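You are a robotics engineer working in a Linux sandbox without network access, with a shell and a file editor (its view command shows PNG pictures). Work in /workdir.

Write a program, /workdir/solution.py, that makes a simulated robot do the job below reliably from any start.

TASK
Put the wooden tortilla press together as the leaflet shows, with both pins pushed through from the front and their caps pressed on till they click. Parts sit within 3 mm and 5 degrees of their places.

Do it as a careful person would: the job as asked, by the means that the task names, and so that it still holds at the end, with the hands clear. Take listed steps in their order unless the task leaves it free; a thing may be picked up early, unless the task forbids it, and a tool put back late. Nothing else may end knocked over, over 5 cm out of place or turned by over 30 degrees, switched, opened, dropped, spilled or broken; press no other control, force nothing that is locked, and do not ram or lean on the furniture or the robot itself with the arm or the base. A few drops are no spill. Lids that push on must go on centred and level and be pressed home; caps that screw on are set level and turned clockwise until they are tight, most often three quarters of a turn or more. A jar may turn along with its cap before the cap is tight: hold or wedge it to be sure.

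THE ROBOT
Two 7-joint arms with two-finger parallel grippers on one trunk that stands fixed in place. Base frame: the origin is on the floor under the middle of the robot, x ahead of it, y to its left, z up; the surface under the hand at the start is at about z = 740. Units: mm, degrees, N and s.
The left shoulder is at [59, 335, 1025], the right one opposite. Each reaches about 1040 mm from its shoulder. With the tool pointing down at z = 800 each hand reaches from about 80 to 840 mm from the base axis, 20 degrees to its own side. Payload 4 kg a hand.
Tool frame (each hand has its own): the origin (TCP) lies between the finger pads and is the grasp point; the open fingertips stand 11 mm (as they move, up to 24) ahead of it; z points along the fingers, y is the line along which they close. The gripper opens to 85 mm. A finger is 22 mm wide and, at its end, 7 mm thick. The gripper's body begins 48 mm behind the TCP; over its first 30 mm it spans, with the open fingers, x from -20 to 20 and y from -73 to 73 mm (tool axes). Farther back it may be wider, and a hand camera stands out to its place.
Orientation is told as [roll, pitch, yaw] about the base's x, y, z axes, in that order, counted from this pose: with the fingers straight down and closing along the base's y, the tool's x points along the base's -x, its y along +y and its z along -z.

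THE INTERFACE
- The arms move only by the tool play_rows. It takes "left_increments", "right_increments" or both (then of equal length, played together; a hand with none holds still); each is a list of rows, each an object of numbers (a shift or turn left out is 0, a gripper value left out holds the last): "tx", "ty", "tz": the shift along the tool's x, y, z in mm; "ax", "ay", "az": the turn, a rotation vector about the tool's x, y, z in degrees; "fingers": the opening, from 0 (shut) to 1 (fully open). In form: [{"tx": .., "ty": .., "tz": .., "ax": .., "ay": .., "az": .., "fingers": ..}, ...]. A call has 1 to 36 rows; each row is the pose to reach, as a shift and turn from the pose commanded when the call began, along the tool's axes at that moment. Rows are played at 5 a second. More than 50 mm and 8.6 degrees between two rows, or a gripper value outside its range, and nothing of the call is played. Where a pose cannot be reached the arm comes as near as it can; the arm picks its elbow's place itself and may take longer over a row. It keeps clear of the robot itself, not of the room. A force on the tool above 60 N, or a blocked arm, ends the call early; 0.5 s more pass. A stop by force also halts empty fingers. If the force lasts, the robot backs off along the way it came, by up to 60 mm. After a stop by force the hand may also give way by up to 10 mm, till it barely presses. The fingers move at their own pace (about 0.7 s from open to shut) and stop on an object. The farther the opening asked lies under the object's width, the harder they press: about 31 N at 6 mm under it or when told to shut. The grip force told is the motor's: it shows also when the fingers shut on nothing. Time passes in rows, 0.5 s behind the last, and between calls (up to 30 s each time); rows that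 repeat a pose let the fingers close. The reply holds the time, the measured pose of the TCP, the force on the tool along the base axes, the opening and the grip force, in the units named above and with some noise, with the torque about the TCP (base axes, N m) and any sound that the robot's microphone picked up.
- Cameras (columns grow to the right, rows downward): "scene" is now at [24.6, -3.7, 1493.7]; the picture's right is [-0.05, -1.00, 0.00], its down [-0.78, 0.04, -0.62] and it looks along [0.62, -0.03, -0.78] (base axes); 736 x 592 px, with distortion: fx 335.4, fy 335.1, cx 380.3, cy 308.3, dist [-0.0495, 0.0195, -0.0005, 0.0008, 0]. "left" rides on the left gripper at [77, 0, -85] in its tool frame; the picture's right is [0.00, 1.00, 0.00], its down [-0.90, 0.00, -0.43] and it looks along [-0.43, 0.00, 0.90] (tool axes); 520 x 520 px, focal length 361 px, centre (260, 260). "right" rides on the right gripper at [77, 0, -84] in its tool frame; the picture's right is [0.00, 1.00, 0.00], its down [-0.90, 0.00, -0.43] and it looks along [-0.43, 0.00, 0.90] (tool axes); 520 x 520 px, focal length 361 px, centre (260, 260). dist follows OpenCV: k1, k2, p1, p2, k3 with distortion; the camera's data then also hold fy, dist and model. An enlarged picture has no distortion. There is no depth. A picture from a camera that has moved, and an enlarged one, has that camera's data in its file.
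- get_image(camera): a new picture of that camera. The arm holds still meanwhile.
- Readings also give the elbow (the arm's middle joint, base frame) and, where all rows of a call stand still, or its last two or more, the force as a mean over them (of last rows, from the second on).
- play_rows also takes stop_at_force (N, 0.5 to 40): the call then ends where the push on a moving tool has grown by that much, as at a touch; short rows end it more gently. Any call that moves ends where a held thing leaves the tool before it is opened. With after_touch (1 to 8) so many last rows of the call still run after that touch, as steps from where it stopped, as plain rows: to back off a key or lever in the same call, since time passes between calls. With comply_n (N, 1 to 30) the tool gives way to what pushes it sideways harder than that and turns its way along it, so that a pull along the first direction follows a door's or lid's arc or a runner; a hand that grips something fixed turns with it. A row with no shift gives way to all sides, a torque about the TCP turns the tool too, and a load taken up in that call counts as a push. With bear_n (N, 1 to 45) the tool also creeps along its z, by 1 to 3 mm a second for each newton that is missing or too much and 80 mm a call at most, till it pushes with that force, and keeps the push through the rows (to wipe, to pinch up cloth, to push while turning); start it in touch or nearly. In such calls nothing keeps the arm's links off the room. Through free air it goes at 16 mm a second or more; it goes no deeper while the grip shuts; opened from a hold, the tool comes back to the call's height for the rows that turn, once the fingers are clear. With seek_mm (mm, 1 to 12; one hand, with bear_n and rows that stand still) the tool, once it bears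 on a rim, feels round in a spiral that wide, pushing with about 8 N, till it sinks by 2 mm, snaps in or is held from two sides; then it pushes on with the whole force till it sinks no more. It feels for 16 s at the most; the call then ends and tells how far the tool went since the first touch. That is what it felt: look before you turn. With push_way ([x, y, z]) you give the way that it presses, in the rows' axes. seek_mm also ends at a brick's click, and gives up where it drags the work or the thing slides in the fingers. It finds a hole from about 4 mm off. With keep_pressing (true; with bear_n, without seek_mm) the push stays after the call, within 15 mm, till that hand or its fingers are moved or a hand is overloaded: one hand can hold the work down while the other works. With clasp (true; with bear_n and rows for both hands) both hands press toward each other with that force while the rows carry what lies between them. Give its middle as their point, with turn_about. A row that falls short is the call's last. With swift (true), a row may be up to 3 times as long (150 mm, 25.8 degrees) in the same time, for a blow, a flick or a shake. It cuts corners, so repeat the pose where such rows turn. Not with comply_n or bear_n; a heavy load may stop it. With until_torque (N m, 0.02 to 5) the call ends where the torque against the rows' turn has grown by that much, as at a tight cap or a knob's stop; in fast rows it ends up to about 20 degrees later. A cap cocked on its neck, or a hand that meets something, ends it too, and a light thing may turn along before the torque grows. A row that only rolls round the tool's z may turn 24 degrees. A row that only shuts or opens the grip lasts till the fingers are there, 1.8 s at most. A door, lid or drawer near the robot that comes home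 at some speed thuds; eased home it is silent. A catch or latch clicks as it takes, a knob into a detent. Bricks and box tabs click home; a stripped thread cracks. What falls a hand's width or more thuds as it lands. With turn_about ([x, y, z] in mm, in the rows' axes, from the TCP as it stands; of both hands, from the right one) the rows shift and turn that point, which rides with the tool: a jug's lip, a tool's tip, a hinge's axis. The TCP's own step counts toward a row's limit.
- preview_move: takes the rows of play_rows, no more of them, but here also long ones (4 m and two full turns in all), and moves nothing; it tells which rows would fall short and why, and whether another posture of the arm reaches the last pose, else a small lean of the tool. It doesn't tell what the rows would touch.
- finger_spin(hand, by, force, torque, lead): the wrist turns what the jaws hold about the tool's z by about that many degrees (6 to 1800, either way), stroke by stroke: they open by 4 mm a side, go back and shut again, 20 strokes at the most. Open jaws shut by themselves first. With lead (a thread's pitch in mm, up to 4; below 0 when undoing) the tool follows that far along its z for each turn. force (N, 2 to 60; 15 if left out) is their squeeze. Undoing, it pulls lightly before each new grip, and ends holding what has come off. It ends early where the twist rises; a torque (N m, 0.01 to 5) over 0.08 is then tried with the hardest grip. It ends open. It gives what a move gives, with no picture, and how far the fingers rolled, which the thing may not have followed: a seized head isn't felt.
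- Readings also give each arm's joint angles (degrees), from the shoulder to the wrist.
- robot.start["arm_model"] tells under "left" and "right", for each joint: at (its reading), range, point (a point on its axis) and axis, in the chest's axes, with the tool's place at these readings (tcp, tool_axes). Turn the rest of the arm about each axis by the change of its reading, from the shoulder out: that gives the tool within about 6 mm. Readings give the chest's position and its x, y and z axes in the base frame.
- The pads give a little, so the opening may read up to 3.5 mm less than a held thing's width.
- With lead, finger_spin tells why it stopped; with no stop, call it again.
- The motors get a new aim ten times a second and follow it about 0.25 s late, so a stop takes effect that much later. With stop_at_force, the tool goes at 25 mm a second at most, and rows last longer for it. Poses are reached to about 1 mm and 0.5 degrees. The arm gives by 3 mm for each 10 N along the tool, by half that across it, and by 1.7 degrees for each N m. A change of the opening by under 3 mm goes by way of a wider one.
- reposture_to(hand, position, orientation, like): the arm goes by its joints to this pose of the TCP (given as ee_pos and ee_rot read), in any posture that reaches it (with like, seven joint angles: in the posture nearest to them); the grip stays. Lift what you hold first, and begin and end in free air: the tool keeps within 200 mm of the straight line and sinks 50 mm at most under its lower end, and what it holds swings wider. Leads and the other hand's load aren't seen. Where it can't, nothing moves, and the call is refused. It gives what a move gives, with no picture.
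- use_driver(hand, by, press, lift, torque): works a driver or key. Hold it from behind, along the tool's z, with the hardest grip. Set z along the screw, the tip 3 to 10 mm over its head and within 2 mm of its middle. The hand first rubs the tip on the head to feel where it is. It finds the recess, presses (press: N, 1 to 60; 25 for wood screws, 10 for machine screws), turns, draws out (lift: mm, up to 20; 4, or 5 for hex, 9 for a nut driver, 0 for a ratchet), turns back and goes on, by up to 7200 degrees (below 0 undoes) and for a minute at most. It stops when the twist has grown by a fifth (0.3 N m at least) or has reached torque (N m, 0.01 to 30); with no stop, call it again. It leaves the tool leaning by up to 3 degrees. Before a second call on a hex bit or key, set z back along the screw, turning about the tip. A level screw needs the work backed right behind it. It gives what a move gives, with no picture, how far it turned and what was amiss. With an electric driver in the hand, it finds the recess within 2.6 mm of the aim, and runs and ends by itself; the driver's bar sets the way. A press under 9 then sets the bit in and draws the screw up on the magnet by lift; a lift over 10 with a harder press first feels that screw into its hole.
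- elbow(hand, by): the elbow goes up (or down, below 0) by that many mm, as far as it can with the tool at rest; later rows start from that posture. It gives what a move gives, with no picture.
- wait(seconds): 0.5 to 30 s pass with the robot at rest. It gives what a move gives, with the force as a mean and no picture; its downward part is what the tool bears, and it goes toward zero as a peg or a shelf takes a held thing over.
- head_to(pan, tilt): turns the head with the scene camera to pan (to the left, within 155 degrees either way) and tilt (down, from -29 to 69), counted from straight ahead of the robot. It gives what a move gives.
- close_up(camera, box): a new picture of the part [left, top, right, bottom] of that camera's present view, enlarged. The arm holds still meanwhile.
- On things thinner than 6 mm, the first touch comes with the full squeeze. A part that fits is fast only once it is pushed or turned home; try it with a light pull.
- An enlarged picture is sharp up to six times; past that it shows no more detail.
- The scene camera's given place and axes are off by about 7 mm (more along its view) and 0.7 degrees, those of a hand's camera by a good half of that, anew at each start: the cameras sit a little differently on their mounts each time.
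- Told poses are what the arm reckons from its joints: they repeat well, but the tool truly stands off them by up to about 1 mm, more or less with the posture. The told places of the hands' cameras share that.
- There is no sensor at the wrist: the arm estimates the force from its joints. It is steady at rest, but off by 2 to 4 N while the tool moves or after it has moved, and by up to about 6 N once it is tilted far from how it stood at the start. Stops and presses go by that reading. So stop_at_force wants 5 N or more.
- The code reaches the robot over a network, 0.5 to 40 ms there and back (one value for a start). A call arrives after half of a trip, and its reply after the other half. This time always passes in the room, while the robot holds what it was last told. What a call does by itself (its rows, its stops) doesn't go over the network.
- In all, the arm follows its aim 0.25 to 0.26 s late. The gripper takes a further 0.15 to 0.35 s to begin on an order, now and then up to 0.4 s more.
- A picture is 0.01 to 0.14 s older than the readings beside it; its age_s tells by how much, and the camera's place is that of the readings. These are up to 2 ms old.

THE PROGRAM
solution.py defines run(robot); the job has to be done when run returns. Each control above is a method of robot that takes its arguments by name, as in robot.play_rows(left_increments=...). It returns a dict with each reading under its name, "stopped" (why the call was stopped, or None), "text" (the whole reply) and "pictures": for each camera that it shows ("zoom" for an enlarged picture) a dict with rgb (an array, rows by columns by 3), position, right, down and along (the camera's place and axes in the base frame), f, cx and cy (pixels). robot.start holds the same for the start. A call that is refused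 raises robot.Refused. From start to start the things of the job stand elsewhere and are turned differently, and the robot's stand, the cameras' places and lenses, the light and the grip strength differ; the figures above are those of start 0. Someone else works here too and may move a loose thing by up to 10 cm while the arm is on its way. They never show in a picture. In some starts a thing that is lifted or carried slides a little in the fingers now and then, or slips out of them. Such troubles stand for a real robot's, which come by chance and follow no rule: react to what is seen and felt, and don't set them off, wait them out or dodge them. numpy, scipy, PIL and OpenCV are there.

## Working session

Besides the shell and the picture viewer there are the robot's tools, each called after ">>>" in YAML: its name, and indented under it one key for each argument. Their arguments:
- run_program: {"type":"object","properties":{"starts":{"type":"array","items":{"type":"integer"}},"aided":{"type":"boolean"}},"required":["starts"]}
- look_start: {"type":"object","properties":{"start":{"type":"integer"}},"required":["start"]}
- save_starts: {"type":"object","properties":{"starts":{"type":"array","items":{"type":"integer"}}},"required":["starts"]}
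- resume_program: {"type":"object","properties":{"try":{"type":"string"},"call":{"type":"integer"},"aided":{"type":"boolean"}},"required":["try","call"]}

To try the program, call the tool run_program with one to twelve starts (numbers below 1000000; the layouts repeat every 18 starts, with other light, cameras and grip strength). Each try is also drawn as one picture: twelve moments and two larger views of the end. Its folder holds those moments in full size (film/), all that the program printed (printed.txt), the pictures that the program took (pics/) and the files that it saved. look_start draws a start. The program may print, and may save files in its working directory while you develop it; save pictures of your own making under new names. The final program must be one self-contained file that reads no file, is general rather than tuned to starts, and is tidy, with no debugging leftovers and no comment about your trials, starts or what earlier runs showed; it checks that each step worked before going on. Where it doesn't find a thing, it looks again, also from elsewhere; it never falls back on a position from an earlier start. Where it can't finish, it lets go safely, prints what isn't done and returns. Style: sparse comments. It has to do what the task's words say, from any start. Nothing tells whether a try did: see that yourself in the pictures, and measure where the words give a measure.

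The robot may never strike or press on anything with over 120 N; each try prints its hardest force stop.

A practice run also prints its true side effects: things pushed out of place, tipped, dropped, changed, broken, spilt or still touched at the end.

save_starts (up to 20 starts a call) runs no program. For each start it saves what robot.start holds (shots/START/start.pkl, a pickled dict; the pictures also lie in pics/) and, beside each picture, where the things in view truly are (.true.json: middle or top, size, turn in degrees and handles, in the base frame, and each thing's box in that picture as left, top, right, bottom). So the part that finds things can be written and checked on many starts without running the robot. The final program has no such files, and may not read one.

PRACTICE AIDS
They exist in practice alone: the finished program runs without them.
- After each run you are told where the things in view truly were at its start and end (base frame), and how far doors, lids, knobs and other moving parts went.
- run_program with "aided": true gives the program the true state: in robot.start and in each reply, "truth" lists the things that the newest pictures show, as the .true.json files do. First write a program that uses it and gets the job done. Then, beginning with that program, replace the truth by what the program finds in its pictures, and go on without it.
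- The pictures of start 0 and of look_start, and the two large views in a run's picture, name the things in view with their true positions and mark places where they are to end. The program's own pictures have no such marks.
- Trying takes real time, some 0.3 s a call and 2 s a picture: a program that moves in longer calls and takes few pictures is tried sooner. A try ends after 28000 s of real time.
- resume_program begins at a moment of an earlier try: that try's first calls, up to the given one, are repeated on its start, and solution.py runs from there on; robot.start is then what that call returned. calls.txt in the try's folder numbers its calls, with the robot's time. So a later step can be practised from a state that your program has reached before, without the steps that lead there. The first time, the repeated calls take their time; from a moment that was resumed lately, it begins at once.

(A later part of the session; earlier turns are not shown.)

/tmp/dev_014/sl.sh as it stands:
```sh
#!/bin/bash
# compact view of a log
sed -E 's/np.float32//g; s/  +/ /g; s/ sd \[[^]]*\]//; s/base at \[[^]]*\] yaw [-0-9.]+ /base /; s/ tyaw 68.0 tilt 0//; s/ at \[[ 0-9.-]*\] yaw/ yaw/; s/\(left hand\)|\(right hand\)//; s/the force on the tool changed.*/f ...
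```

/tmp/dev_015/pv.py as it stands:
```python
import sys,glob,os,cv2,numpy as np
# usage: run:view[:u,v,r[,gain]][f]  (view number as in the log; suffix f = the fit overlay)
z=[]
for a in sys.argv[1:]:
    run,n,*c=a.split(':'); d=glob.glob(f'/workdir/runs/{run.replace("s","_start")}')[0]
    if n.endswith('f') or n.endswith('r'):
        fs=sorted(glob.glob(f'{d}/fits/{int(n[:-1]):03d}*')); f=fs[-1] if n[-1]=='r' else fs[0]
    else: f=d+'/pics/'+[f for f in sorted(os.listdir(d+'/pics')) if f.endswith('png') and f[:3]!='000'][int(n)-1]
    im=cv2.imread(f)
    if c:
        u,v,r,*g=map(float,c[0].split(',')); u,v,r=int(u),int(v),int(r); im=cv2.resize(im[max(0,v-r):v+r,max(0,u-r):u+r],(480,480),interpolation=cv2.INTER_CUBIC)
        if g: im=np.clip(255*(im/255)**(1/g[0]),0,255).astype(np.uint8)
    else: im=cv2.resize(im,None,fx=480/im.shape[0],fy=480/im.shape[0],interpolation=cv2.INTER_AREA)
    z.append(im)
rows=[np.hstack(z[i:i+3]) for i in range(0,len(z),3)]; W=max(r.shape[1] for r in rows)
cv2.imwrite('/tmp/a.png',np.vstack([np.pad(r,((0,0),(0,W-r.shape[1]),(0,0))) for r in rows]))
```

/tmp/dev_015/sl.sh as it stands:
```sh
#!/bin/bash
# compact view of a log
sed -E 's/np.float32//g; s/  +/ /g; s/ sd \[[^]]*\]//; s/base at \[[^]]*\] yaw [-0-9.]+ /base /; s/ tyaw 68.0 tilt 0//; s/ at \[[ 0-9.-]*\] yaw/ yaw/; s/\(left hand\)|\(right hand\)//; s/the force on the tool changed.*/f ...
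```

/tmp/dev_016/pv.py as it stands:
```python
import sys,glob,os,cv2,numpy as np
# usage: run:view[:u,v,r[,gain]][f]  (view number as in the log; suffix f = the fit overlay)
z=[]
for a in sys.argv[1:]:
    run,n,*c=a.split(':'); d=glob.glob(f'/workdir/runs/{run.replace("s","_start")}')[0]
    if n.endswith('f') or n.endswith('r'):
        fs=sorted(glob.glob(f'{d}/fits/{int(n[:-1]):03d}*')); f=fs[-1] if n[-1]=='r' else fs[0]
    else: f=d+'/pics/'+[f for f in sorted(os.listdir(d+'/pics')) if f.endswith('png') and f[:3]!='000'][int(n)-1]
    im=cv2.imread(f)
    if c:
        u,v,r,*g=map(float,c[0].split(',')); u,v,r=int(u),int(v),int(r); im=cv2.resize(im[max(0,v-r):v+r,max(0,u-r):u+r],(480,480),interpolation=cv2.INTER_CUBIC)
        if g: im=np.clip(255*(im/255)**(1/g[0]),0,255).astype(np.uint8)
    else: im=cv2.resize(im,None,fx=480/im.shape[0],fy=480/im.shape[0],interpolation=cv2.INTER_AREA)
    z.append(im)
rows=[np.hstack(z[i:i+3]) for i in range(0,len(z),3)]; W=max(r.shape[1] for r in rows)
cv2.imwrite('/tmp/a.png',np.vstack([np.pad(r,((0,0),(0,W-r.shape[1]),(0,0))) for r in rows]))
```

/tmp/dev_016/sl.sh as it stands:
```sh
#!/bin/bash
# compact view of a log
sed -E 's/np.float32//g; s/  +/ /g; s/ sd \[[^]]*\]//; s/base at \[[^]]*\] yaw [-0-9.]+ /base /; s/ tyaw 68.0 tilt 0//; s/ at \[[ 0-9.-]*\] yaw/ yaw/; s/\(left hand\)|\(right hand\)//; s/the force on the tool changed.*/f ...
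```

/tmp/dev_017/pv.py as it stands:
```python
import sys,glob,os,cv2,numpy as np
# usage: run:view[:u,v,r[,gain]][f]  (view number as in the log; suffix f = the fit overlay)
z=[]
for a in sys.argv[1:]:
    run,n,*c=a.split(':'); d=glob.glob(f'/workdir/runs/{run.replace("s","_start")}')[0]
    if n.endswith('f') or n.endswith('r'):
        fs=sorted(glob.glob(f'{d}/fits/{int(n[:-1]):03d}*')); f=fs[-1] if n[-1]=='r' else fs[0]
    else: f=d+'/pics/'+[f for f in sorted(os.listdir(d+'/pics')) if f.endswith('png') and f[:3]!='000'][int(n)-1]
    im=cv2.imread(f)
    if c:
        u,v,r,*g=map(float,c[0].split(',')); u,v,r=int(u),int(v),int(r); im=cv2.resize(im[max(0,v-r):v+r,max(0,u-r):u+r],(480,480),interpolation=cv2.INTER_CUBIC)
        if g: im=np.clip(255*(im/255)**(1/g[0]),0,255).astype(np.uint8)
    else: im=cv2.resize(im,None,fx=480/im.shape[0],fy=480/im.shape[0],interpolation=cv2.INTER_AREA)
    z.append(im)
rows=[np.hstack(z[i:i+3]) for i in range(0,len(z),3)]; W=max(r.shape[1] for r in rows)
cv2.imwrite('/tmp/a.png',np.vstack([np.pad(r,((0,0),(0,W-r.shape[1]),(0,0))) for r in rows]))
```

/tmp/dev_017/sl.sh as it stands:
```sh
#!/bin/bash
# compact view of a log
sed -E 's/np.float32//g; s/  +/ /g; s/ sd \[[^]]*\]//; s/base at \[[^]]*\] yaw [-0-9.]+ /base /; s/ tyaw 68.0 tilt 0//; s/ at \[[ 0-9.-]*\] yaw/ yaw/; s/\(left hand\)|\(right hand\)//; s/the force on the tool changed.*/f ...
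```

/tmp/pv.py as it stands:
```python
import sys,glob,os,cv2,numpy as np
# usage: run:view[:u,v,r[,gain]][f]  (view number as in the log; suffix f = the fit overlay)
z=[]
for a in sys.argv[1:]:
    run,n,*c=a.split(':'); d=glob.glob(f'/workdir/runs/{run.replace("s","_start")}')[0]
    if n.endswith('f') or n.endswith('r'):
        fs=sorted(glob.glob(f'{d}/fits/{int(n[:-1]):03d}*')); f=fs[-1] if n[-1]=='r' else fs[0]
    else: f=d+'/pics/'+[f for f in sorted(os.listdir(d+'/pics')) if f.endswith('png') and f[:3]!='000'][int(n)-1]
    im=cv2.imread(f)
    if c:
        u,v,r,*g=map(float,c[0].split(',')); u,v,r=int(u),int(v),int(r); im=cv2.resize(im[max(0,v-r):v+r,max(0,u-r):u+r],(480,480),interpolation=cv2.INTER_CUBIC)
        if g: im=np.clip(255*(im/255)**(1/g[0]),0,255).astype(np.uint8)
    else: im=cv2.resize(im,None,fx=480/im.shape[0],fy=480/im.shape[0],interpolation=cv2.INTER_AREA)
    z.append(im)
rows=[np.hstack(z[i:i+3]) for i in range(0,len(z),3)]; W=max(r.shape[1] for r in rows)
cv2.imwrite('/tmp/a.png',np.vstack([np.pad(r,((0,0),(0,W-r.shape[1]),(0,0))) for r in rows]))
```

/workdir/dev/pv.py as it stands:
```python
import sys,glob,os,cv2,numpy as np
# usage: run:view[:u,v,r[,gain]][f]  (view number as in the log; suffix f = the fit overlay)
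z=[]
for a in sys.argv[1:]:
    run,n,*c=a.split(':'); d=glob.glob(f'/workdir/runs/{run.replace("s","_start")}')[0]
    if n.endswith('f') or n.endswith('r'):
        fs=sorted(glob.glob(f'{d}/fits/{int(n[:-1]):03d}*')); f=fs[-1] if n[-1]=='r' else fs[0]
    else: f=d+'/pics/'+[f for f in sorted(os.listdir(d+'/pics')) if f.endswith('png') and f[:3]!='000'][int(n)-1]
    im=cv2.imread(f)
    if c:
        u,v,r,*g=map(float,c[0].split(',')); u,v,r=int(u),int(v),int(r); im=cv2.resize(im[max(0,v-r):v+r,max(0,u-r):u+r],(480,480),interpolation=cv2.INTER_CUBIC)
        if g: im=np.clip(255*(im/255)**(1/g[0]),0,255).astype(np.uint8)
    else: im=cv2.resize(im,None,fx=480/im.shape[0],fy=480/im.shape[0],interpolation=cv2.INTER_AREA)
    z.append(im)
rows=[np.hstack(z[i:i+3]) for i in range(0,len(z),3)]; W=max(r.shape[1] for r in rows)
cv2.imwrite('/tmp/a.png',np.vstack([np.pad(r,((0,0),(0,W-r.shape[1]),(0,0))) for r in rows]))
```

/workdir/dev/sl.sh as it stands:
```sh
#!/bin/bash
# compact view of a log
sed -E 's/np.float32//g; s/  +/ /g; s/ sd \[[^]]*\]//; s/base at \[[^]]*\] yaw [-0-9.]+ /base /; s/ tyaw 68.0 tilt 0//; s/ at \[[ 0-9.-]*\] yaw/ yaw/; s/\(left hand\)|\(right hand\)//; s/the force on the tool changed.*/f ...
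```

```bash
cd /workdir/dev; ./sl.sh ../runs/018_start311/log.txt | awk -F'[][ ]' '$2>=266 && $2<=305 || $2>=410 && $2<=436' | cut -c1-230; sed -n '268,279p' ../runs/018_start311/calls.txt | cut -c1-200; echo; ./sl.sh ../runs/018_start319/log.txt | awk -F'[][ ]' '$2>=356 && $2<=416' | cut -c1-230
```

```text
[266 t508] sight [-0.1 0.1 0 ] shares base:0.95/111 lid:0.91/474 post:0.00/0 post:0.92/81 block:0.79/47 block:0.71/63 pin:0.70/86
[266 t508] fit ['right102', 'scene103', 'left104'] q 0.90 [0.87 0.86 0.94] base dx [ 0.1 -0.1 0 0 0 0 ] sh 0.95/110 ERR [-0.8 -0.1 0.8] tyaw 4.0 tilt 0
[266 t508] VERIFY hinge pin [ 0.18 -0.34 -0.28] 0.32 0.95 85.0
[266 t508] === ADVANCE hinge cap real 1018 cpu 82
[272 t526] fit ['right106'] q 1.00 [1.] cap yaw 7.2 dx [ 1.7 -0.2 0 0. 0 0.2] sh 1.00/82 ERR [ 0.4 -0.7 -0.1] tyaw -83.0 tilt 90
[276 t536] TROUBLE the cap slipped out of the fingers
[277 t537] ! play_rows stopped in row 5 : the held thing left the tool; the commanded pose is now the measured one []
[277 t537] TROUBLE in recovery the right hand did not get there: stopped in row 5 : the held thing left the tool; the commanded pose is now the measured one
[283 t542] fit ['scene108', 'scene109', 'scene110'] q 0.72 [0. 0.67 0.75] pin rest yaw 6.9 dx [-8.8 -0.9 -0.1 0 0. -0.2] sh 0.72/264
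[283 t542] === ADVANCE hinge cap real 1073 cpu 85
[284 t542] seek cap [0.69, 0.68, 0.66, 0.66, 0.64, 0.62, 0.57, 0.57, 0.56, 0.56, 0.52, 0.51] 168 0.74
[284 t542] fit ['scene111'] q 0.74 [0.74] cap yaw 7.6 dx [-0.7 0.3 0 0 0 -2.6] sh 0.74/69 ERR [-1.3 -0.1 -0.2] tyaw -83.0 tilt 90
[288 t560] seek cap [0.7, 0.7, 0.68, 0.64, 0.63, 0.61, 0.61, 0.6, 0.6, 0.59, 0.58, 0.57, 0.45] 26 0.99
[288 t560] fit ['right113'] q 0.99 [0.99] cap yaw 6.4 dx [ 0.3 0.2 0.1 0 0 6.4] sh 0.99/124 ERR [ 0.5 0.1 -0.1] tyaw -83.0 tilt 90
[292 t570] TROUBLE the fingers missed the cap
[298 t576] === ADVANCE hinge cap real 1132 cpu 94
[301 t587] seek cap [0.74, 0.72, 0.71, 0.68, 0.67, 0.65, 0.65, 0.64, 0.62, 0.62, 0.61, 0.61, 0.45] 26 1.0
[301 t587] fit ['right119'] q 1.00 [1.] cap yaw 5.7 dx [ 0.6 0.2 0 0. 0 5.7] sh 1.00/82 ERR [ 0.1 -0.2 -0.2] tyaw -83.0 tilt 90
[410 t803] sight [ 0 -0.2 -0.2] shares base:0.77/394 lid:0.66/415 lever:0.85/439 post:0.32/111 post:0.87/146 block:0.65/26 block:0.67/18 pin:0.60/133 pin:0.49/41 cap:0.60/35
[410 t803] fit ['right157', 'scene158', 'left159'] q 0.74 [0.72 0.78 0.68] base dx [0 0 -0.1 0 0 0 ] sh 0.76/393 ERR [ 0.6 -0.9 0.4] tyaw 4.0 tilt 0
[410 t803] VERIFY lever pin [ 0.49 -0.35 -0.55] 0.4 0.88 133.0
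[410 t803] === ADVANCE lever cap real 1580 cpu 150
[417 t820] fit ['right161'] q 1.00 [1.] cap yaw 7.4 dx [-7. -1.6 0.1 0 0 0.3] sh 1.00/82 ERR [-0.6 -0.7 -0.1] tyaw -83.0 tilt 90
[421 t829] TROUBLE the cap slipped out of the fingers
[422 t831] ! play_rows stopped in row 5 : the held thing left the tool; the commanded pose is now the measured one []
[422 t831] TROUBLE in recovery the right hand did not get there: stopped in row 5 : the held thing left the tool; the commanded pose is now the measured one
[428 t836] fit ['scene163', 'scene164', 'scene165'] q 0.79 [0. 0.76 0.81] pin rest yaw 6.0 dx [-24.4 -3.1 -0.2 0 0. -0.9] sh 0.79/263
[428 t836] === ADVANCE lever cap real 1632 cpu 152
[429 t836] seek cap [0.71, 0.71, 0.69, 0.67, 0.66, 0.63, 0.6, 0.6, 0.6, 0.57, 0.57, 0.55] 168 0.78
[429 t836] fit ['scene166'] q 0.78 [0.78] cap yaw 7.5 dx [-0.5 -0.5 0 0 0 -2.7] sh 0.78/69 ERR [-1.4 -0.9 -0.4] tyaw -83.0 tilt 90
[429 t836] PLAN lever cap right 1.51 tilts 0.0 15.0 grip [16. 0 18.06] [1. 0 0.] 
[433 t852] seek cap [0.84, 0.83, 0.83, 0.81, 0.81, 0.76, 0.74, 0.72, 0.72, 0.71, 0.71, 0.7, 0.5] 26 1.0
[433 t852] fit ['right168'] q 1.00 [1.] cap yaw 6.9 dx [-0.3 0.2 0 0. 0 6.9] sh 1.00/82 ERR [-0.2 -0.7 -0.3] tyaw -83.0 tilt 90
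268 516.3 s reposture_to
269 517.4 s play_rows
270 525.8 s reposture_to
271 525.8 s get_image
272 526.3 s close_up
273 527.8 s play_rows
274 531.5 s play_rows
275 533.0 s play_rows
276 535.5 s play_rows
277 537.1 s play_rows
278 539.0 s play_rows
279 542.3 s reposture_to

[364 t732] sight [0.6 0.5 0 ] shares base:0.92/258 lid:0.84/570 post:0.98/95 post:0.80/55 block:0.89/30 block:0.76/33 pin:0.87/38 cap:0.28/18
[364 t732] slid? [-0.35 0.38 0.19 0.05 0.05 -0.09] 0.71 0.71 0.65 0.32160464
[364 t732] fit ['left132', 'scene133'] q 0.80 [0.85 0.79] base dx [-0.1 0.1 -0.1 0 0. 0 ] sh 0.92/257 ERR [ 1.2 -0.5 -0.6] tyaw -76.0 tilt 0
[365 t738] go [ 0 0. 34.] at [ 0.05 -0.23 33.27] F [1.29 1.43 0.5 ] False
[367 t738] sight [ 0.1 -0.2 0 ] shares base:0.94/245 lid:0.79/568 post:0.98/98 post:0.73/11 block:0.83/29 block:0.76/33 pin:1.00/38 cap:0.31/16
[367 t738] slid? [-0.42 0.16 0.09 0.04 0.17 -0.07] 0.71 0.71 0.64 0.3619182
[367 t738] fit ['left134', 'scene135'] q 0.78 [0.78 0.79] base dx [ 0 0.1 0 0 0. 0 ] sh 0.95/245 ERR [ 1.4 -0.6 -0.7] tyaw -76.0 tilt 0
[368 t743] go [ 0 0. 34.] at [-0.44 -0.56 33.62] F [-0.1 0.85 -0.4 ] False
[369 t747] ! play_rows stopped in row 19 : force
[369 t747] go [0. 0 2.5] at [ 0.24 -0.07 11.12] F [-0.04 0.63 1.8 ] True
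[371 t747] sight [-0.2 0.2 0 ] shares base:0.89/226 lid:0.83/526 post:0.91/99 post:0.00/13 block:0.11/21 block:0.82/33 pin:1.00/38 cap:0.00/0
[371 t747] slid? [ 1.41 0.59 1.32 0.08 -9.11 0.2 ] 0.2 0.57 0.68 0.2667897
[371 t747] fit ['left136', 'scene137'] q 0.84 [0.89 0.81] base dx [-0.2 0.1 -0.1 0 0 0 ] sh 0.90/238 ERR [ 1. -0.4 -0.9] tyaw -76.0 tilt 0
[374 t753] sight [ 0.5 -0.3 0 ] shares base:0.91/245 lid:0.81/591 post:0.98/96 post:0.86/56 block:0.82/30 block:0.79/33 pin:0.89/38 cap:0.00/9
[374 t753] slid? [-0.22 0.15 -0.18 0.01 0.06 0.06] 0.75 0.75 0.71 0.27790958
[374 t753] fit ['left138', 'scene139'] q 0.82 [0.89 0.8 ] base dx [-0.1 0.1 0 0 0. 0 ] sh 0.91/246 ERR [ 1.4 0.4 -0.9] tyaw -76.0 tilt 0
[375 t758] go [ 0 0. 34.] at [ 0.64 -0.29 33.19] F [-0.1 0.85 -1.1 ] False
[377 t758] sight [0.2 0.1 0 ] shares base:0.95/250 lid:0.79/505 post:0.95/99 post:0.60/11 block:0.88/29 block:0.79/33 pin:0.97/38 cap:0.31/16
[377 t758] slid? [-0.51 0.18 -0.19 0.04 0.02 -0.02] 0.8 0.8 0.69 0.5729577
[377 t758] fit ['left140', 'scene141'] q 0.83 [0.9 0.81] base dx [-0.3 0.2 -0.1 0 0 0 ] sh 0.95/251 ERR [ 1.3 0.7 -1. ] tyaw -76.0 tilt 0
[378 t762] go [ 0 0. 34.] at [ 0.17 0.36 33.71] F [-0.32 0.39 -1. ] False
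[379 t767] go [0. 0 2.5] at [ 1.07 1.37 10.3 ] F [ 0.16 -0.25 8.8 ] False
[381 t767] sight [ 0 -0.3 0 ] shares base:0.91/231 lid:0.84/470 post:0.91/95 post:0.00/9 block:0.08/21 block:0.79/33 pin:1.00/38 cap:0.00/0
[381 t767] slid? [ 2.2 0.12 0.22 0.04 -9.37 0.18] 0.26 0.69 0.7 0.69745225
[381 t767] fit ['left142', 'scene143'] q 0.84 [0.94 0.81] base dx [-0.1 0 0 0 0 0 ] sh 0.93/245 ERR [ 1.2 0.4 -1. ] tyaw -76.0 tilt 0
[384 t772] sight [ 0.4 0.1 0 ] shares base:0.94/238 lid:0.81/524 post:0.96/97 post:0.76/42 block:0.82/30 block:0.79/33 pin:0.92/38 cap:0.00/6
[384 t772] slid? [ 0.04 0.04 -0.22 0.02 -0.06 0 ] 0.78 0.78 0.63 0.7024043
[384 t772] fit ['left144', 'scene145'] q 0.80 [0.9 0.77] base dx [-0.1 0 0 0 0 0 ] sh 0.94/239 ERR [ 1.5 0.5 -1. ] tyaw -76.0 tilt 0
[385 t777] go [ 0 0. 34.] at [-0.52 -0.06 33.87] F [ 0.14 -0.66 -0.3 ] False
[387 t777] sight [ 0.4 -0.2 0 ] shares base:0.94/264 lid:0.81/487 post:0.96/97 post:0.67/10 block:0.75/34 block:0.74/38 pin:0.80/50 cap:0.26/31
[387 t777] slid? [-0.24 0.14 -0.17 0.05 0.07 -0.17] 0.83 0.83 0.65 0.80512434
[387 t777] fit ['left146', 'scene147'] q 0.79 [0.82 0.78] base dx [-0.2 0.1 0 0 0 0 ] sh 0.93/265 ERR [ 1.7 0.4 -1. ] tyaw -76.0 tilt 0
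[388 t781] go [ 0 0. 34.] at [-0.47 0.22 34.23] F [ 0.19 0.78 -2. ] False
[389 t786] go [0. 0 2.5] at [ 0.34 1.23 10.19] F [-2.59 -1.72 9.4 ] False
[391 t786] sight [-0.1 -0.1 0 ] shares base:0.88/248 lid:0.82/452 post:0.87/95 post:0.00/10 block:0.20/27 block:0.59/41 pin:0.80/48 cap:0.13/10
[391 t786] slid? [ 0.02 0.17 -1.52 0.01 -9.06 -0.14] 0.39 0.74 0.71 0.82997984
[391 t786] fit ['left148', 'scene149'] q 0.80 [0.74 0.82] base dx [ 0.1 -0.2 0.1 0 0 0 ] sh 0.89/261 ERR [ 1.8 0.1 -1. ] tyaw -76.0 tilt 0
[394 t791] sight [ 0.1 0.1 0 ] shares base:0.94/249 lid:0.81/502 post:0.97/95 post:0.74/42 block:0.81/34 block:0.71/38 pin:0.78/51 cap:0.35/20
[394 t791] slid? [-0.16 0 -0.02 0 -0.06 0.02] 0.89 0.89 0.7 0.84528977
[394 t791] fit ['left150', 'scene151'] q 0.80 [0.73 0.82] base dx [ 0.1 -0.3 0 0. 0 0. ] sh 0.95/250 ERR [ 1. -0.1 -1. ] tyaw -76.0 tilt 0
[395 t797] go [ 0 0. 34.] at [-0.22 -1.94 35.04] F [-1.41 0.56 -1.5 ] False
[397 t797] sight [-0.1 -0.2 0 ] shares base:0.94/243 lid:0.79/445 post:0.96/100 post:0.60/9 block:0.61/31 block:0.77/54 pin:0.67/63 cap:0.74/34
[397 t797] slid? [-0.03 -0.06 -0.06 0.04 -0.11 -0.02] 0.82 0.82 0.64 0.86034364
[397 t797] fit ['left152', 'scene153'] q 0.79 [0.73 0.81] base dx [0.1 0 0. 0 0. 0 ] sh 0.94/242 ERR [ 1. -0.2 -0.9] tyaw -76.0 tilt 0
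[398 t803] go [ 0 0. 34.] at [-1.78 -1.87 33.59] F [-0.9 0.12 -0.4 ] False
[399 t808] ! play_rows stopped in row 19 : force
[399 t808] go [0. 0 2.5] at [ 0.74 -0.11 8.41] F [-0.46 -0.19 2.5 ] True
[401 t808] sight [-0.4 0 -0.1] shares base:0.93/225 lid:0.80/421 post:0.17/95 post:0.00/11 block:0.53/11 block:0.58/36 pin:0.75/55 cap:0.76/25
[401 t808] slid? [ 3.58 0.03 -0.78 0.01 -9.95 -0.01] 0.47 0.81 0.78 0.89090526
[401 t808] fit ['left154', 'scene155'] q 0.76 [0.87 0.71] base dx [0. 0.2 0 0. 0 0. ] sh 0.92/225 ERR [ 0.6 0 -0.8] tyaw -76.0 tilt 0
[402 t814] ! play_rows None ['left hand out of reach, approached as far as the arm can: row 5 (row 5: joint 4 at its end (1 is at the shoulder); short by 7.0 mm and 0.0 degrees)']
[402 t814] TROUBLE the left hand did not get there: out of reach
```

```bash
cd /workdir/dev; ./sl.sh ../runs/018_start315/log.txt | awk -F'[][ ]' '$2>=398 && $2<=440' | cut -c1-230; echo;  ./sl.sh ../runs/018_start315/log.txt | awk -F'[][ ]' '$2>=43 && $2<=125' | cut -c1-200
```

```text
[404 t875] === ADVANCE hinge cap real 1639 cpu 185
[404 t875] DRAW [-75. 15. 0.] ('right', np.float64(0.6038423360754092))
[409 t906] sight [ 0.1 -0.4 0.1] shares base:0.95/344 lid:0.83/725 post:0.94/127 post:0.95/117 block:0.88/38 block:0.93/45 pin:0.93/74
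[419 t922] seek base [0.63, 0.34, 0.33] 3 None
[419 t922] fit rejected ['right143', 'scene144'] q 0.64 [0.67 0.63] base dx [ 4.8 -1.3 0 0 0. 2.4] sh 0.33/304 ERR [-3.6 1.8 0.2] tyaw -97.0 tilt 0
[419 t922] TROUBLE the base is not where it was
[425 t929] === ADVANCE hinge cap real 1762 cpu 216
[425 t929] PLAN hinge cap right 4.19 tilts 15.2 21.11 grip [10.68 0 19.86] [0.97 0 0.26] 
[428 t941] fit ['right151'] q 1.00 [1.] cap yaw 0.4 dx [0 -1.6 -0.1 0 0.1 -0.2] sh 1.00/90 ERR [ 0.1 -0.2 0.8] tyaw -90.0 tilt 90
[436 t954] sight [ 8.7 -2.8 4.2] shares base:0.94/359 lid:0.84/544 post:0.89/90 post:0.92/72 block:0.88/32 block:0.63/52 pin:0.29/57
[436 t954] slid? [-3.17 -0.03 1.13 0.01 2.01 0.01] 0.39 0.9 0.96 0.8383547
[436 t954] fit ['right152', 'scene153'] q 0.85 [0.87 0.85] base dx [ 0.2 -0.1 0 0 0 0.1] sh 0.95/359 ERR [0.5 0.3 0.2] tyaw -97.0 tilt 0
[439 t961] sight [0. 0.1 0 ] shares base:0.93/352 lid:0.83/545 post:0.90/90 post:0.92/73 block:0.82/32 block:0.52/51 pin:0.25/65
[439 t961] fit ['right154', 'scene155'] q 0.83 [0.86 0.82] base dx [0 -0.1 0 0 0 0 ] sh 0.92/352 ERR [0.5 0.3 0.2] tyaw -97.0 tilt 0

[43 t115] TROUBLE the hinge block slipped out of the fingers
[49 t120] === ADVANCE back hinge block real 259 cpu 42
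[50 t120] seek hinge block [0.74, 0.73, 0.73, 0.66, 0.66, 0.65, 0.64, 0.56, 0.52, 0.51, 0.51, 0.5] 24 0.88
[50 t120] fit ['scene24'] q 0.88 [0.88] hinge block yaw 134.8 dx [ 0.4 -0.2 0 0 0 19. ] sh 0.88/76 ERR [ 0.5 -0.3 -0.4] tyaw 137.0 tilt 0
[50 t120] PLAN back hinge block left 5.77 tilts 0.0 0.0 grip [0 0 14.71] [-1. 0 -0.] via
[54 t140] seek hinge block [0.58, 0.32, 0.3, 0.4] 8 0.98
[54 t140] fit ['left26'] q 0.98 [0.98] hinge block yaw 136.4 dx [-0.6 -0.8 0 0. 0 2.7] sh 0.98/56 ERR [-0.2 0.4 -0.4] tyaw 137.0 tilt 0
[65 t162] === ADVANCE back hinge block real 355 cpu 54
[65 t162] PLAN back hinge block right 2.16 tilts 30.1 29.99 grip [-9.1 0 15.77] [-0.87 0 -0.5 ] 
[72 t174] fit ['right28'] q 1.00 [1.] hinge block yaw 90.0 dx [0 -0.4 -0.1 0 0 -0.1] sh 1.00/88 ERR [ 0.3 0.4 -0.5] tyaw 90.0 tilt 0
[76 t183] TROUBLE the hinge block slipped out of the fingers
[77 t184] ! play_rows stopped in row 2 : the held thing left the tool; the commanded pose is now the measured one []
[77 t184] TROUBLE in recovery the right hand did not get there: stopped in row 2 : the held thing left the tool; the commanded pose is now the measured one
[84 t191] === ADVANCE back hinge block real 411 cpu 57
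[85 t191] seek hinge block [0.68, 0.63, 0.63, 0.58, 0.55, 0.52, 0.51, 0.51, 0.5, 0.46, 0.45, 0.42] 24 0.99
[85 t191] fit ['scene33'] q 0.99 [0.99] hinge block yaw 6.0 dx [-0.1 0.8 0 0 0 0.5] sh 0.99/72 ERR [ 0.5 -0.5 -0.1] tyaw 6.0 tilt 90
[85 t191] PLAN back hinge block right 8.08 tilts 45.0 45.0 grip [0 17.45 3.45] [ 0 -0.71 0.71] via
[89 t209] seek hinge block [0.74, 0.65, 0.57, 0.49, 0.49, 0.47, 0.46, 0.44, 0.44, 0.43, 0.41, 0.45] 24 0.99
[89 t209] fit ['right35'] q 0.99 [0.99] hinge block yaw 5.9 dx [-0.4 0.4 -0.2 0 0 0.3] sh 0.99/135 ERR [ 0 -0.1 -0.3] tyaw 6.0 tilt 90
[93 t221] TROUBLE the hinge block slipped out of the fingers
[94 t222] ! play_rows stopped in row 3 : the held thing left the tool; the commanded pose is now the measured one []
[94 t222] TROUBLE in recovery the right hand did not get there: stopped in row 3 : the held thing left the tool; the commanded pose is now the measured one
[100 t228] === ADVANCE back hinge block real 490 cpu 74
[101 t228] seek hinge block [0.62, 0.59, 0.59, 0.56, 0.51, 0.51, 0.48, 0.48, 0.46, 0.46, 0.45, 0.41] 24 0.97
[101 t228] fit ['scene40'] q 0.97 [0.97] hinge block yaw 6.2 dx [ 0 -0.2 0 0 0 0.7] sh 0.97/72 ERR [ 0.9 0 -0.1] tyaw 6.0 tilt 90
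[101 t228] PLAN back hinge block right 8.19 tilts 45.0 45.0 grip [0 17.45 3.45] [0 0.71 -0.71] via
[105 t252] seek hinge block [0.6, 0.55, 0.53, 0.49, 0.47, 0.43, 0.42, 0.41, 0.39, 0.37, 0.37, 0.36, 0.33] 26 0.99
[105 t252] fit ['right42'] q 0.99 [0.99] hinge block yaw 6.2 dx [-0.4 -1.1 0.1 0 0 0.7] sh 0.99/135 ERR [0.5 0.4 0 ] tyaw 6.0 tilt 90
[109 t263] TROUBLE the fingers missed the hinge block
[115 t269] review: missing hinge block -0.999791 1.0
[115 t269] seek hinge block [0.38, 0.38, 0.34, 0.34, 0.32, 0.32, 0.31, 0.31, 0.31, 0.28, 0.28, 0.28] 168 0.72
[115 t269] fit ['scene43'] q 0.72 [0.72] hinge block yaw 9.3 dx [-2.1 -0.1 0 0 0 3.8] sh 0.72/67 ERR [ 0.9 0.4 -0.1] tyaw 14.0 tilt 90
[115 t269] === ADVANCE back hinge block real 567 cpu 93
[115 t269] PLAN back hinge block right 8.49 tilts 30.0 60.0 grip [0 21.37 -1.66] [ 0 -0.5 0.87] via
[118 t294] seek hinge block [0.68, 0.61, 0.61, 0.6, 0.52, 0.5, 0.47, 0.45, 0.44, 0.43, 0.43, 0.4, 0.45] 26 0.99
[118 t294] fit ['right48'] q 0.99 [0.99] hinge block yaw 14.5 dx [-0.4 -0.4 -0.1 0 0 3.5] sh 0.99/133 ERR [ 0.5 -0.1 -0.2] tyaw 14.0 tilt 90
```

```bash
cd /workdir/dev; export PYTHONPATH=$PYTHONPATH:.:/tmp; ./sl.sh ../runs/018_start319/log.txt | awk -F'[][ ]' '$2>=350 && $2<=364 || $2>=402 && $2<=445' | cut -c1-200; python3 pv.py 018s319:134 018s319:136 018s319:137 018s319:142 018s319:148 018s319:154
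```

```text
[350 t708] sight [-0.6 -0.3 -0.1] shares base:0.92/359 lid:0.81/670 post:0.92/168 post:0.83/152 block:0.51/68 block:0.83/60 pin:0.82/58 cap:0.44/45
[350 t708] SQUARE lid 0.6 [1.05 1.3 0.39] 1.11
[350 t708] SQUARE lid 0.6 [1.05 1.3 0.39] 1.11
[350 t708] === ADVANCE lever real 1482 cpu 144
[350 t708] PLAN lever left 1.17 tilts 15.0 15.13 grip [114.27 0 15.93] [ 0.97 0 -0.26] 
[354 t713] fit ['left131'] q 0.87 [0.87] lever yaw -82.8 dx [-1.2 0.2 0.1 0 0 -0.5] sh 0.87/128 ERR [-0.4 -1.6 0 ] tyaw 97.0 tilt 0
[364 t732] sight [0.6 0.5 0 ] shares base:0.92/258 lid:0.84/570 post:0.98/95 post:0.80/55 block:0.89/30 block:0.76/33 pin:0.87/38 cap:0.28/18
[364 t732] slid? [-0.35 0.38 0.19 0.05 0.05 -0.09] 0.71 0.71 0.65 0.32160464
[364 t732] fit ['left132', 'scene133'] q 0.80 [0.85 0.79] base dx [-0.1 0.1 -0.1 0 0. 0 ] sh 0.92/257 ERR [ 1.2 -0.5 -0.6] tyaw -76.0 tilt 0
[402 t814] ! play_rows None ['left hand out of reach, approached as far as the arm can: row 5 (row 5: joint 4 at its end (1 is at the shoulder); short by 7.0 mm and 0.0 degrees)']
[402 t814] TROUBLE the left hand did not get there: out of reach
[417 t838] === ADVANCE lever real 1802 cpu 191
[417 t838] PLAN lever left 1.78 tilts 30.01 30.03 grip [118.24 0 14.28] [ 0.87 0 -0.5 ] 
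[422 t848] seek lever [0.53, 0.5, 0.49, 0.46, 0.39, 0.38, 0.4] 14 0.92
[422 t848] fit ['left161'] q 0.92 [0.92] lever yaw 90.0 dx [ 0.1 -4.2 0.1 0 0 -0.7] sh 0.92/141 ERR [0.8 1.4 0 ] tyaw -90.0 tilt 0
[430 t860] sight [ 0.4 -1.1 0 ] shares base:0.94/250 lid:0.83/471 post:1.00/95 post:0.80/54 block:0.82/29 block:0.88/33 pin:0.92/38 cap:0.31/16
[430 t860] slid? [-0.06 0.31 0.3 0.14 -0.36 0.2 ] 0.63 0.63 0.64 0.047220476
[430 t860] fit ['left162', 'scene163'] q 0.80 [0.87 0.79] base dx [-0.4 0.1 -0.1 0 0 0 ] sh 0.93/249 ERR [ 0.6 -1. -1. ] tyaw -76.0 tilt 0
[431 t866] go [ 0 0. 34.] at [-0.32 -0.33 33.87] F [ 0.44 1.33 -0.6 ] False
[433 t866] sight [ 0.3 -0.2 0 ] shares base:0.91/248 lid:0.80/479 post:0.96/95 post:0.60/9 block:0.88/29 block:0.82/33 pin:0.97/38 cap:0.31/16
[433 t866] slid? [-0.12 0.28 0.35 0.11 -0.23 0.11] 0.7 0.7 0.7 0.09500523
[433 t866] fit ['left164', 'scene165'] q 0.82 [0.84 0.82] base dx [-0.5 0.2 0 0 0 0 ] sh 0.92/252 ERR [ 0.4 -1. -1. ] tyaw -76.0 tilt 0
[434 t871] go [ 0 0. 34.] at [-0.27 -0.08 33.7 ] F [ 1.29 0.6 -0.2 ] False
[435 t875] go [0. 0 2.5] at [-0.25 -0.1 2.4 ] F [ 0.63 1.7 -0.9 ] False
[437 t875] sight [ 0.6 -0.2 0 ] shares base:0.92/225 lid:0.81/450 post:0.95/99 post:0.79/29 block:0.83/18 block:0.70/33 pin:0.89/38 cap:0.00/0
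[437 t875] slid? [-0.73 0.48 1.02 0.12 -0.33 0.12] 0.61 0.65 0.73 0.09594372
[437 t875] fit ['left166', 'scene167'] q 0.83 [0.76 0.86] base dx [-0.4 0.7 0 0 0 0 ] sh 0.92/227 ERR [ 0.6 -0.5 -1. ] tyaw -76.0 tilt 0
[438 t881] go [ 0 0. -1.] at [0.23 0.08 0.13] F [0.73 0.43 2.1 ] False
[443 t885] sight [-0.1 0.2 -0.1] shares base:0.92/244 lid:0.83/503 lever:0.79/416 post:0.98/116 post:0.93/44 block:0.81/16 block:0.76/33 pin:0.92/38 cap:0.00/0
[443 t885] fit ['left168', 'scene169'] q 0.87 [0.8 0.9] base dx [ 0 -0.1 0 0 0 0 ] sh 0.93/243 ERR [ 0.5 -0.3 -1. ] tyaw -76.0 tilt 0
[443 t885] VERIFY lever [1.5 0.5 0.25] 0.22 0.85 419.0
[443 t885] === ADVANCE lever pin real 1892 cpu 205
[443 t885] PLAN lever pin right 2.8 tilts 0.01 15.0 grip [-16.5 0 18.06] [1. 0 0.] 
```

View /tmp/a.png

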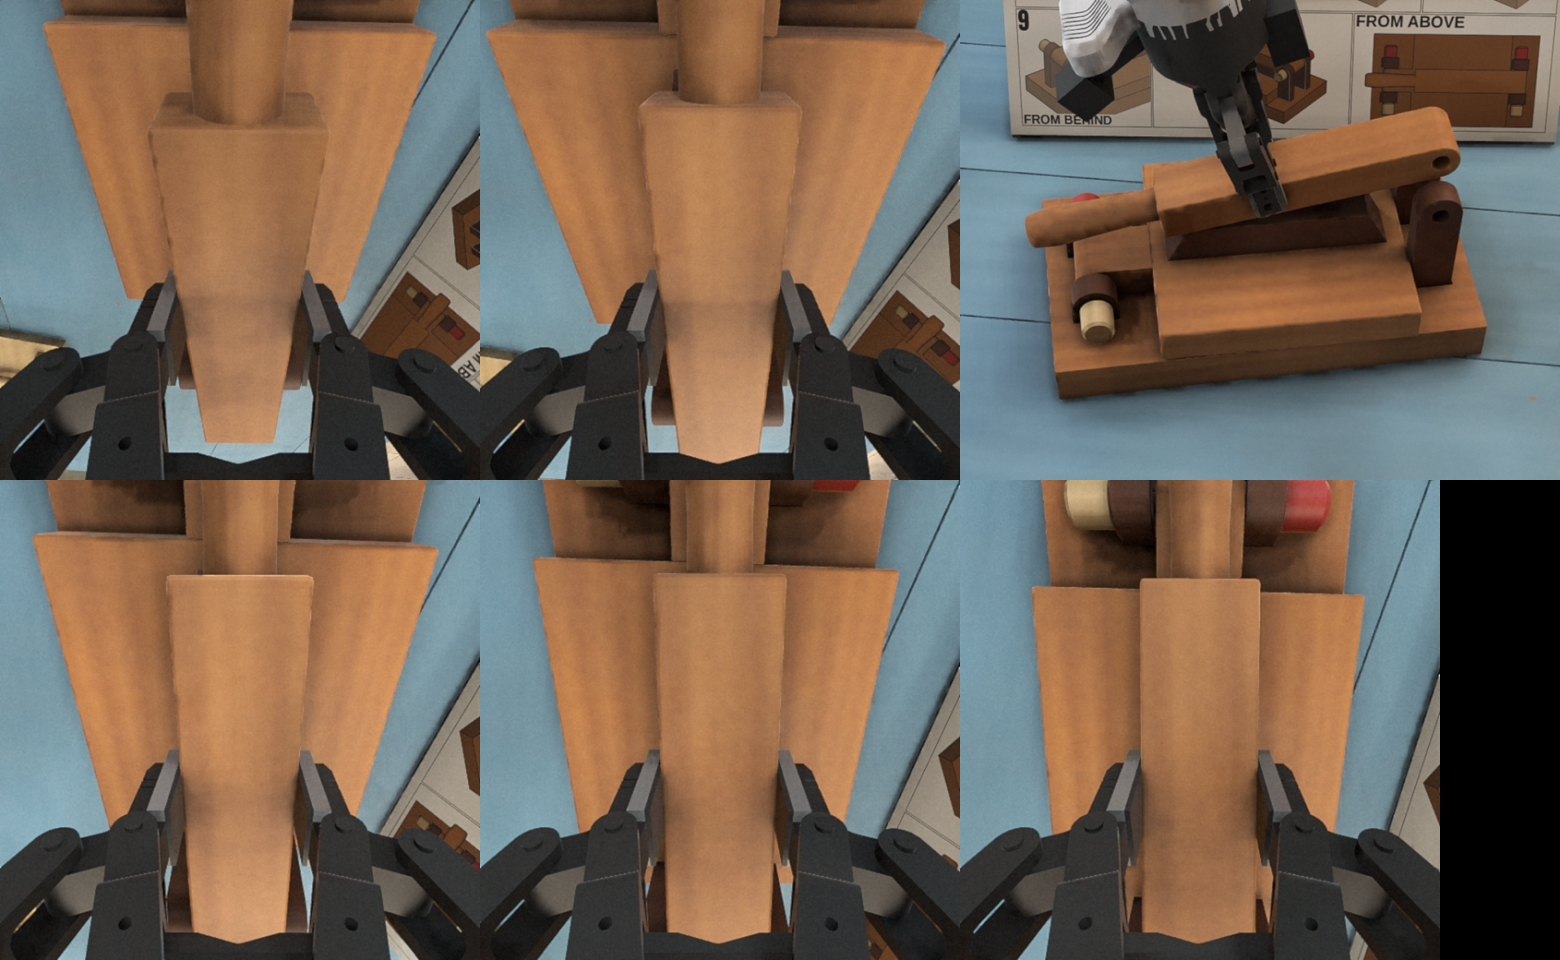

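```bash
cd /workdir/dev; export PYTHONPATH=$PYTHONPATH:.:/tmp; python3 pv.py 018s319:134:260,420,100,1.6 018s319:136:260,420,100,1.6 018s319:137:610,230,90,1.8 018s319:143:610,230,90,1.8 018s319:164:260,420,100,1.6 018s319:166:260,420,100,1.6; cp /tmp/a.png /tmp/b.png;  python3 pv.py 018s319:134f:260,420,100,1.6 018s319:136f:260,420,100,1.6 018s319:135f 018s319:164f:260,420,100,1.6 018s319:165f 018s319:131f
```

```text
(no output)
```

View /tmp/b.png

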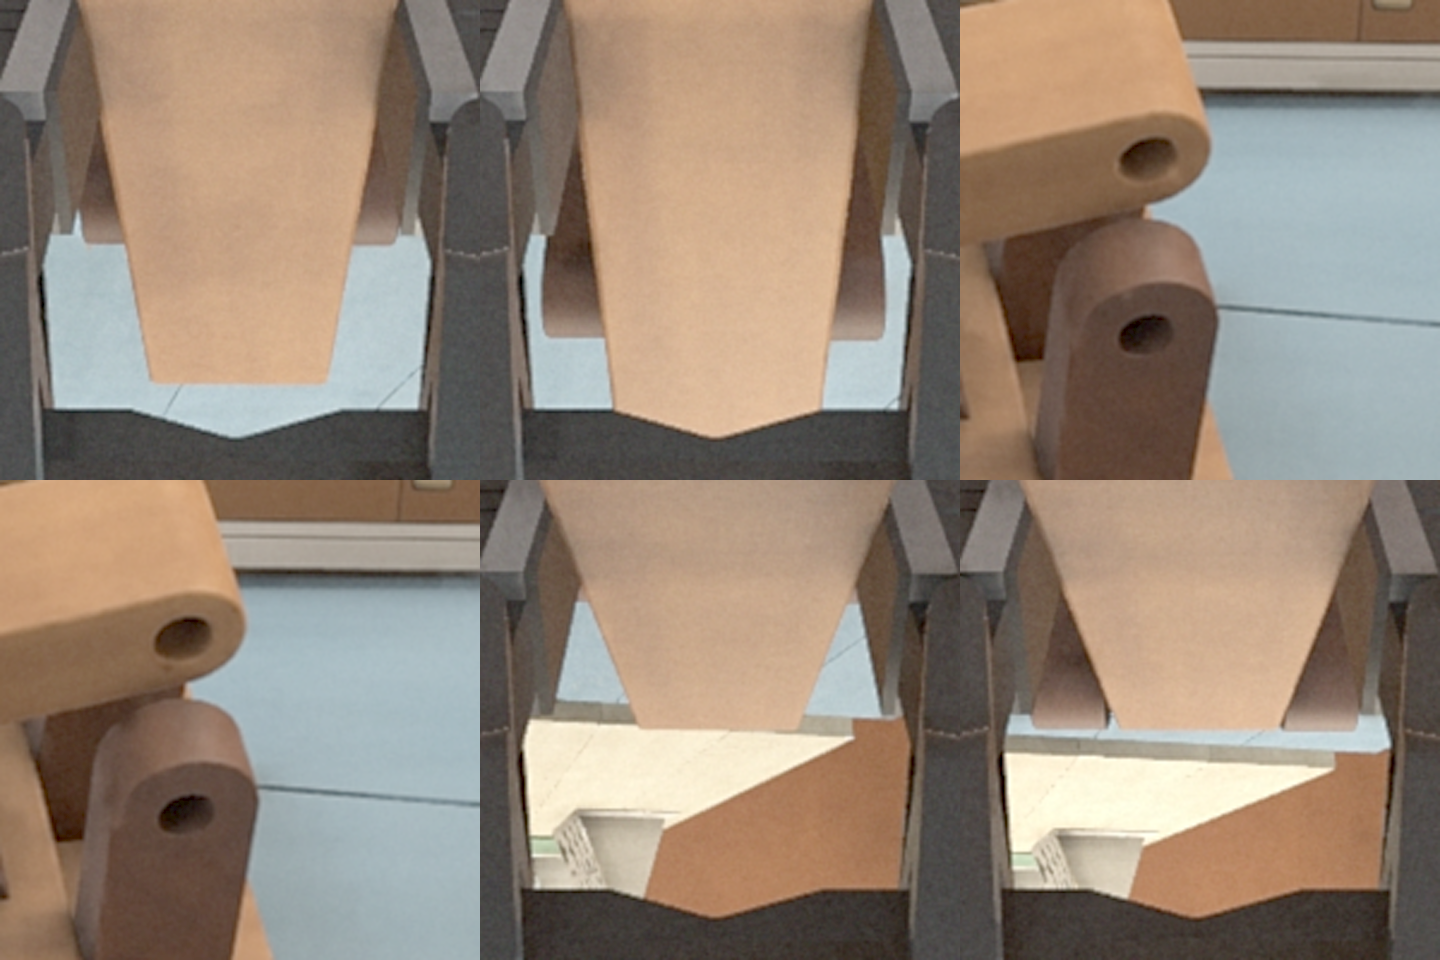

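View /tmp/a.png

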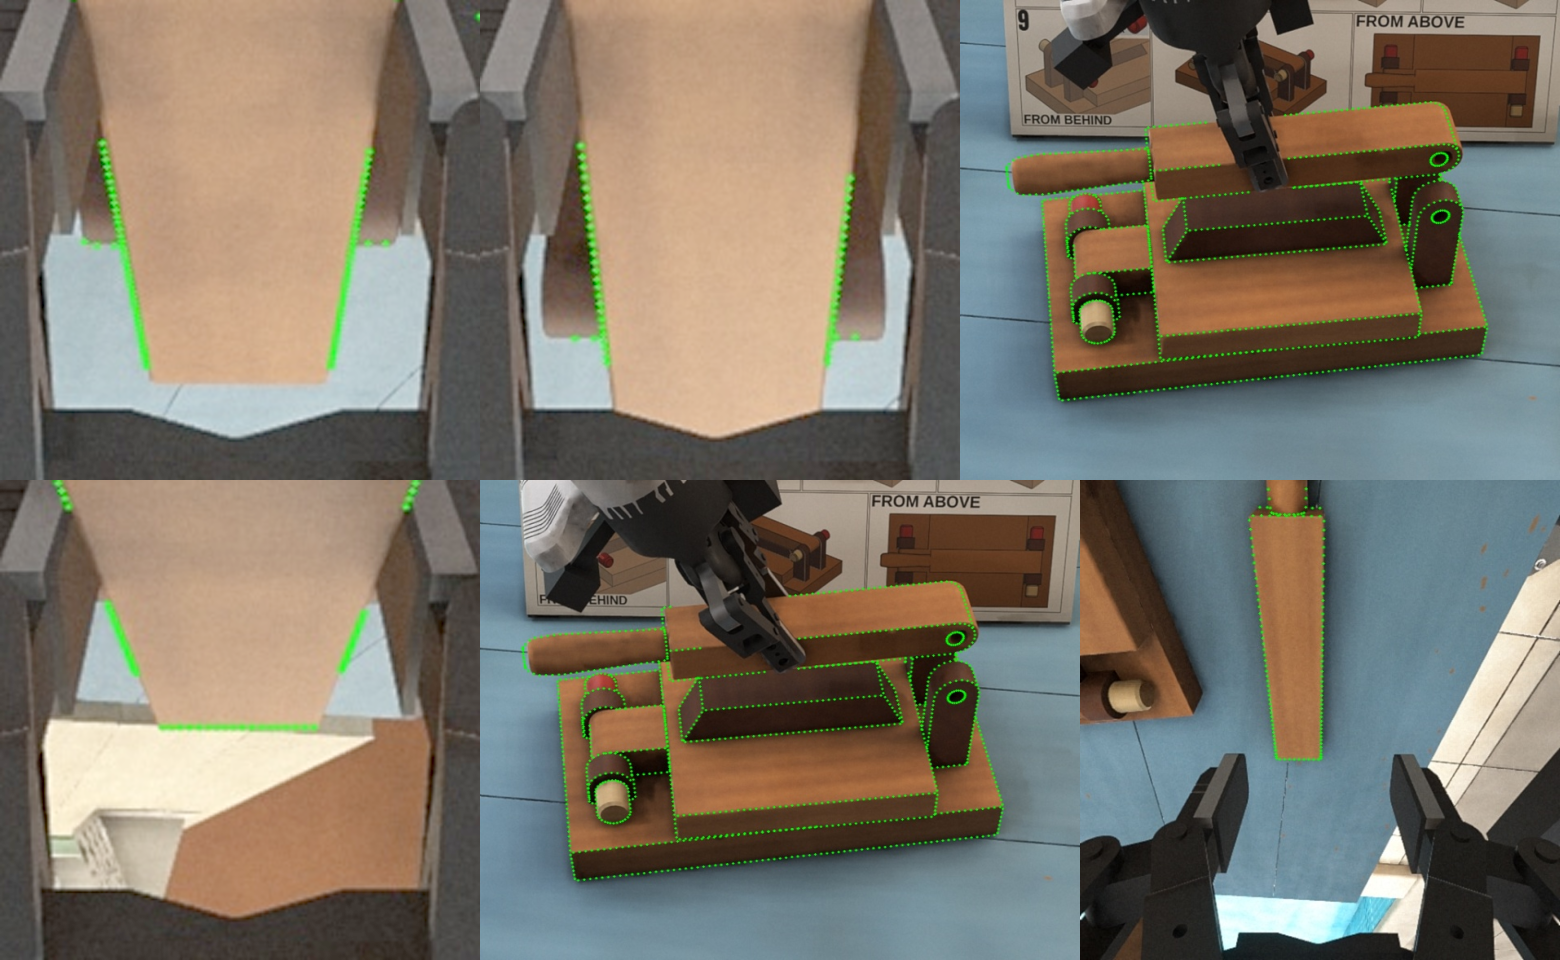

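```bash
cd /workdir/dev; export PYTHONPATH=$PYTHONPATH:.:/tmp; cat /tmp/t5.py | head -40; cat /tmp/ed.py; ls ../runs/018_start320/state | sort -n | tr '\n' ' '; ls ../runs/018_start320/pics | grep png | sed -n '80,90p;164,170p'; ls ../runs/018_start315/pics | grep png | sed -n '142,152p'
```

```text
from st import *
LOG.note=lambda *a:print(*a)
def pics(run,ns):
    L=[f[:3] for f in sorted(os.listdir(f'/workdir/runs/{run}/pics')) if f.endswith('png') and f[:3]!='000']
    return [L[n-1] for n in ns]
def mkviews(run,ns,b,h,width):
    vs=[View(picture(run,n),c) for n,c in zip(pics(run,ns),(h.camera,b.scene))]
    b.link.readings=dict(b.link.readings)
    tool=vs[0].told@inv(h.camera.seat); P=h.arm.postures(tool); q=P[h.arm.strain(P).argmin()] if len(P) else h.joints
    setq(G,h,q,tool); h.link.readings[h.name+'_width']=width; setq(G,b.other(h),PARK)
    for v in vs: v.screens=[x for hh in b.hands for x in hh.bodies()[:1 if hh is v.camera.hand else None]]
    return vs
if __name__=='__main__':
  for run,c,ns,w,pre in (('017_start225',261,(85,86),40,SAME),('017_start225',261,(94,95),22,SAME),('017_start225',261,(103,104),22,SAME),('017_start223',155,(72,73),22,shift(5.5,0,0)@turn(Z,-1.6)),('017_start223',155,(72,73),22,SAME)):
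    job,b=state(run,c); h=b.hands[ns[0]<100]; vs=mkviews(run,ns,b,h,w); lid=b.things[1]
    b.base.put(about(b.base.pose[:3,3],pre)@b.base.pose)
    for sp,reach in (((0.3,1,0.3,0.1,0.1,0.7),5),((1,8,1,0.5,0.5,4),15),((1,8,1,0.5,0.5,4),25)):
        t0=time.time(); f=b.measure(vs,{b.base:NUDGED,lid:sp},reach=reach,jitters=PRESS_ERRORS)
        print(run,ns,reach,round(f.quality,2),f.share.round(2),f.x[:12],round(time.time()-t0,1))
def sub(f,a,b,n=1):
    f='/workdir/dev/'+f; s=open(f).read(); assert s.count(a)>=1,(f,a); open(f,'w').write(s.replace(a,b,n))
33.z 56.z 77.z 95.z 122.z 147.z 165.z 192.z 212.z 218.z 295.z 345.z 360.z 393.z 420.z 424.z 431.z 438.z 445.z 452.z 459.z 466.z 473.z 480.z 487.z 494.z 501.z 508.z 515.z 522.z 242_zoom.png
243_zoom.png
244_zoom.png
248_scene.png
249_left.png
252_zoom.png
253_zoom.png
254_zoom.png
255_zoom.png
260_right.png
264_left.png
464_scene.png
465_left.png
468_zoom.png
471_scene.png
472_left.png
475_zoom.png
478_scene.png
433_zoom.png
444_scene.png
445_right.png
446_zoom.png
454_right.png
455_zoom.png
456_scene.png
459_scene.png
460_zoom.png
461_zoom.png
462_zoom.png
```

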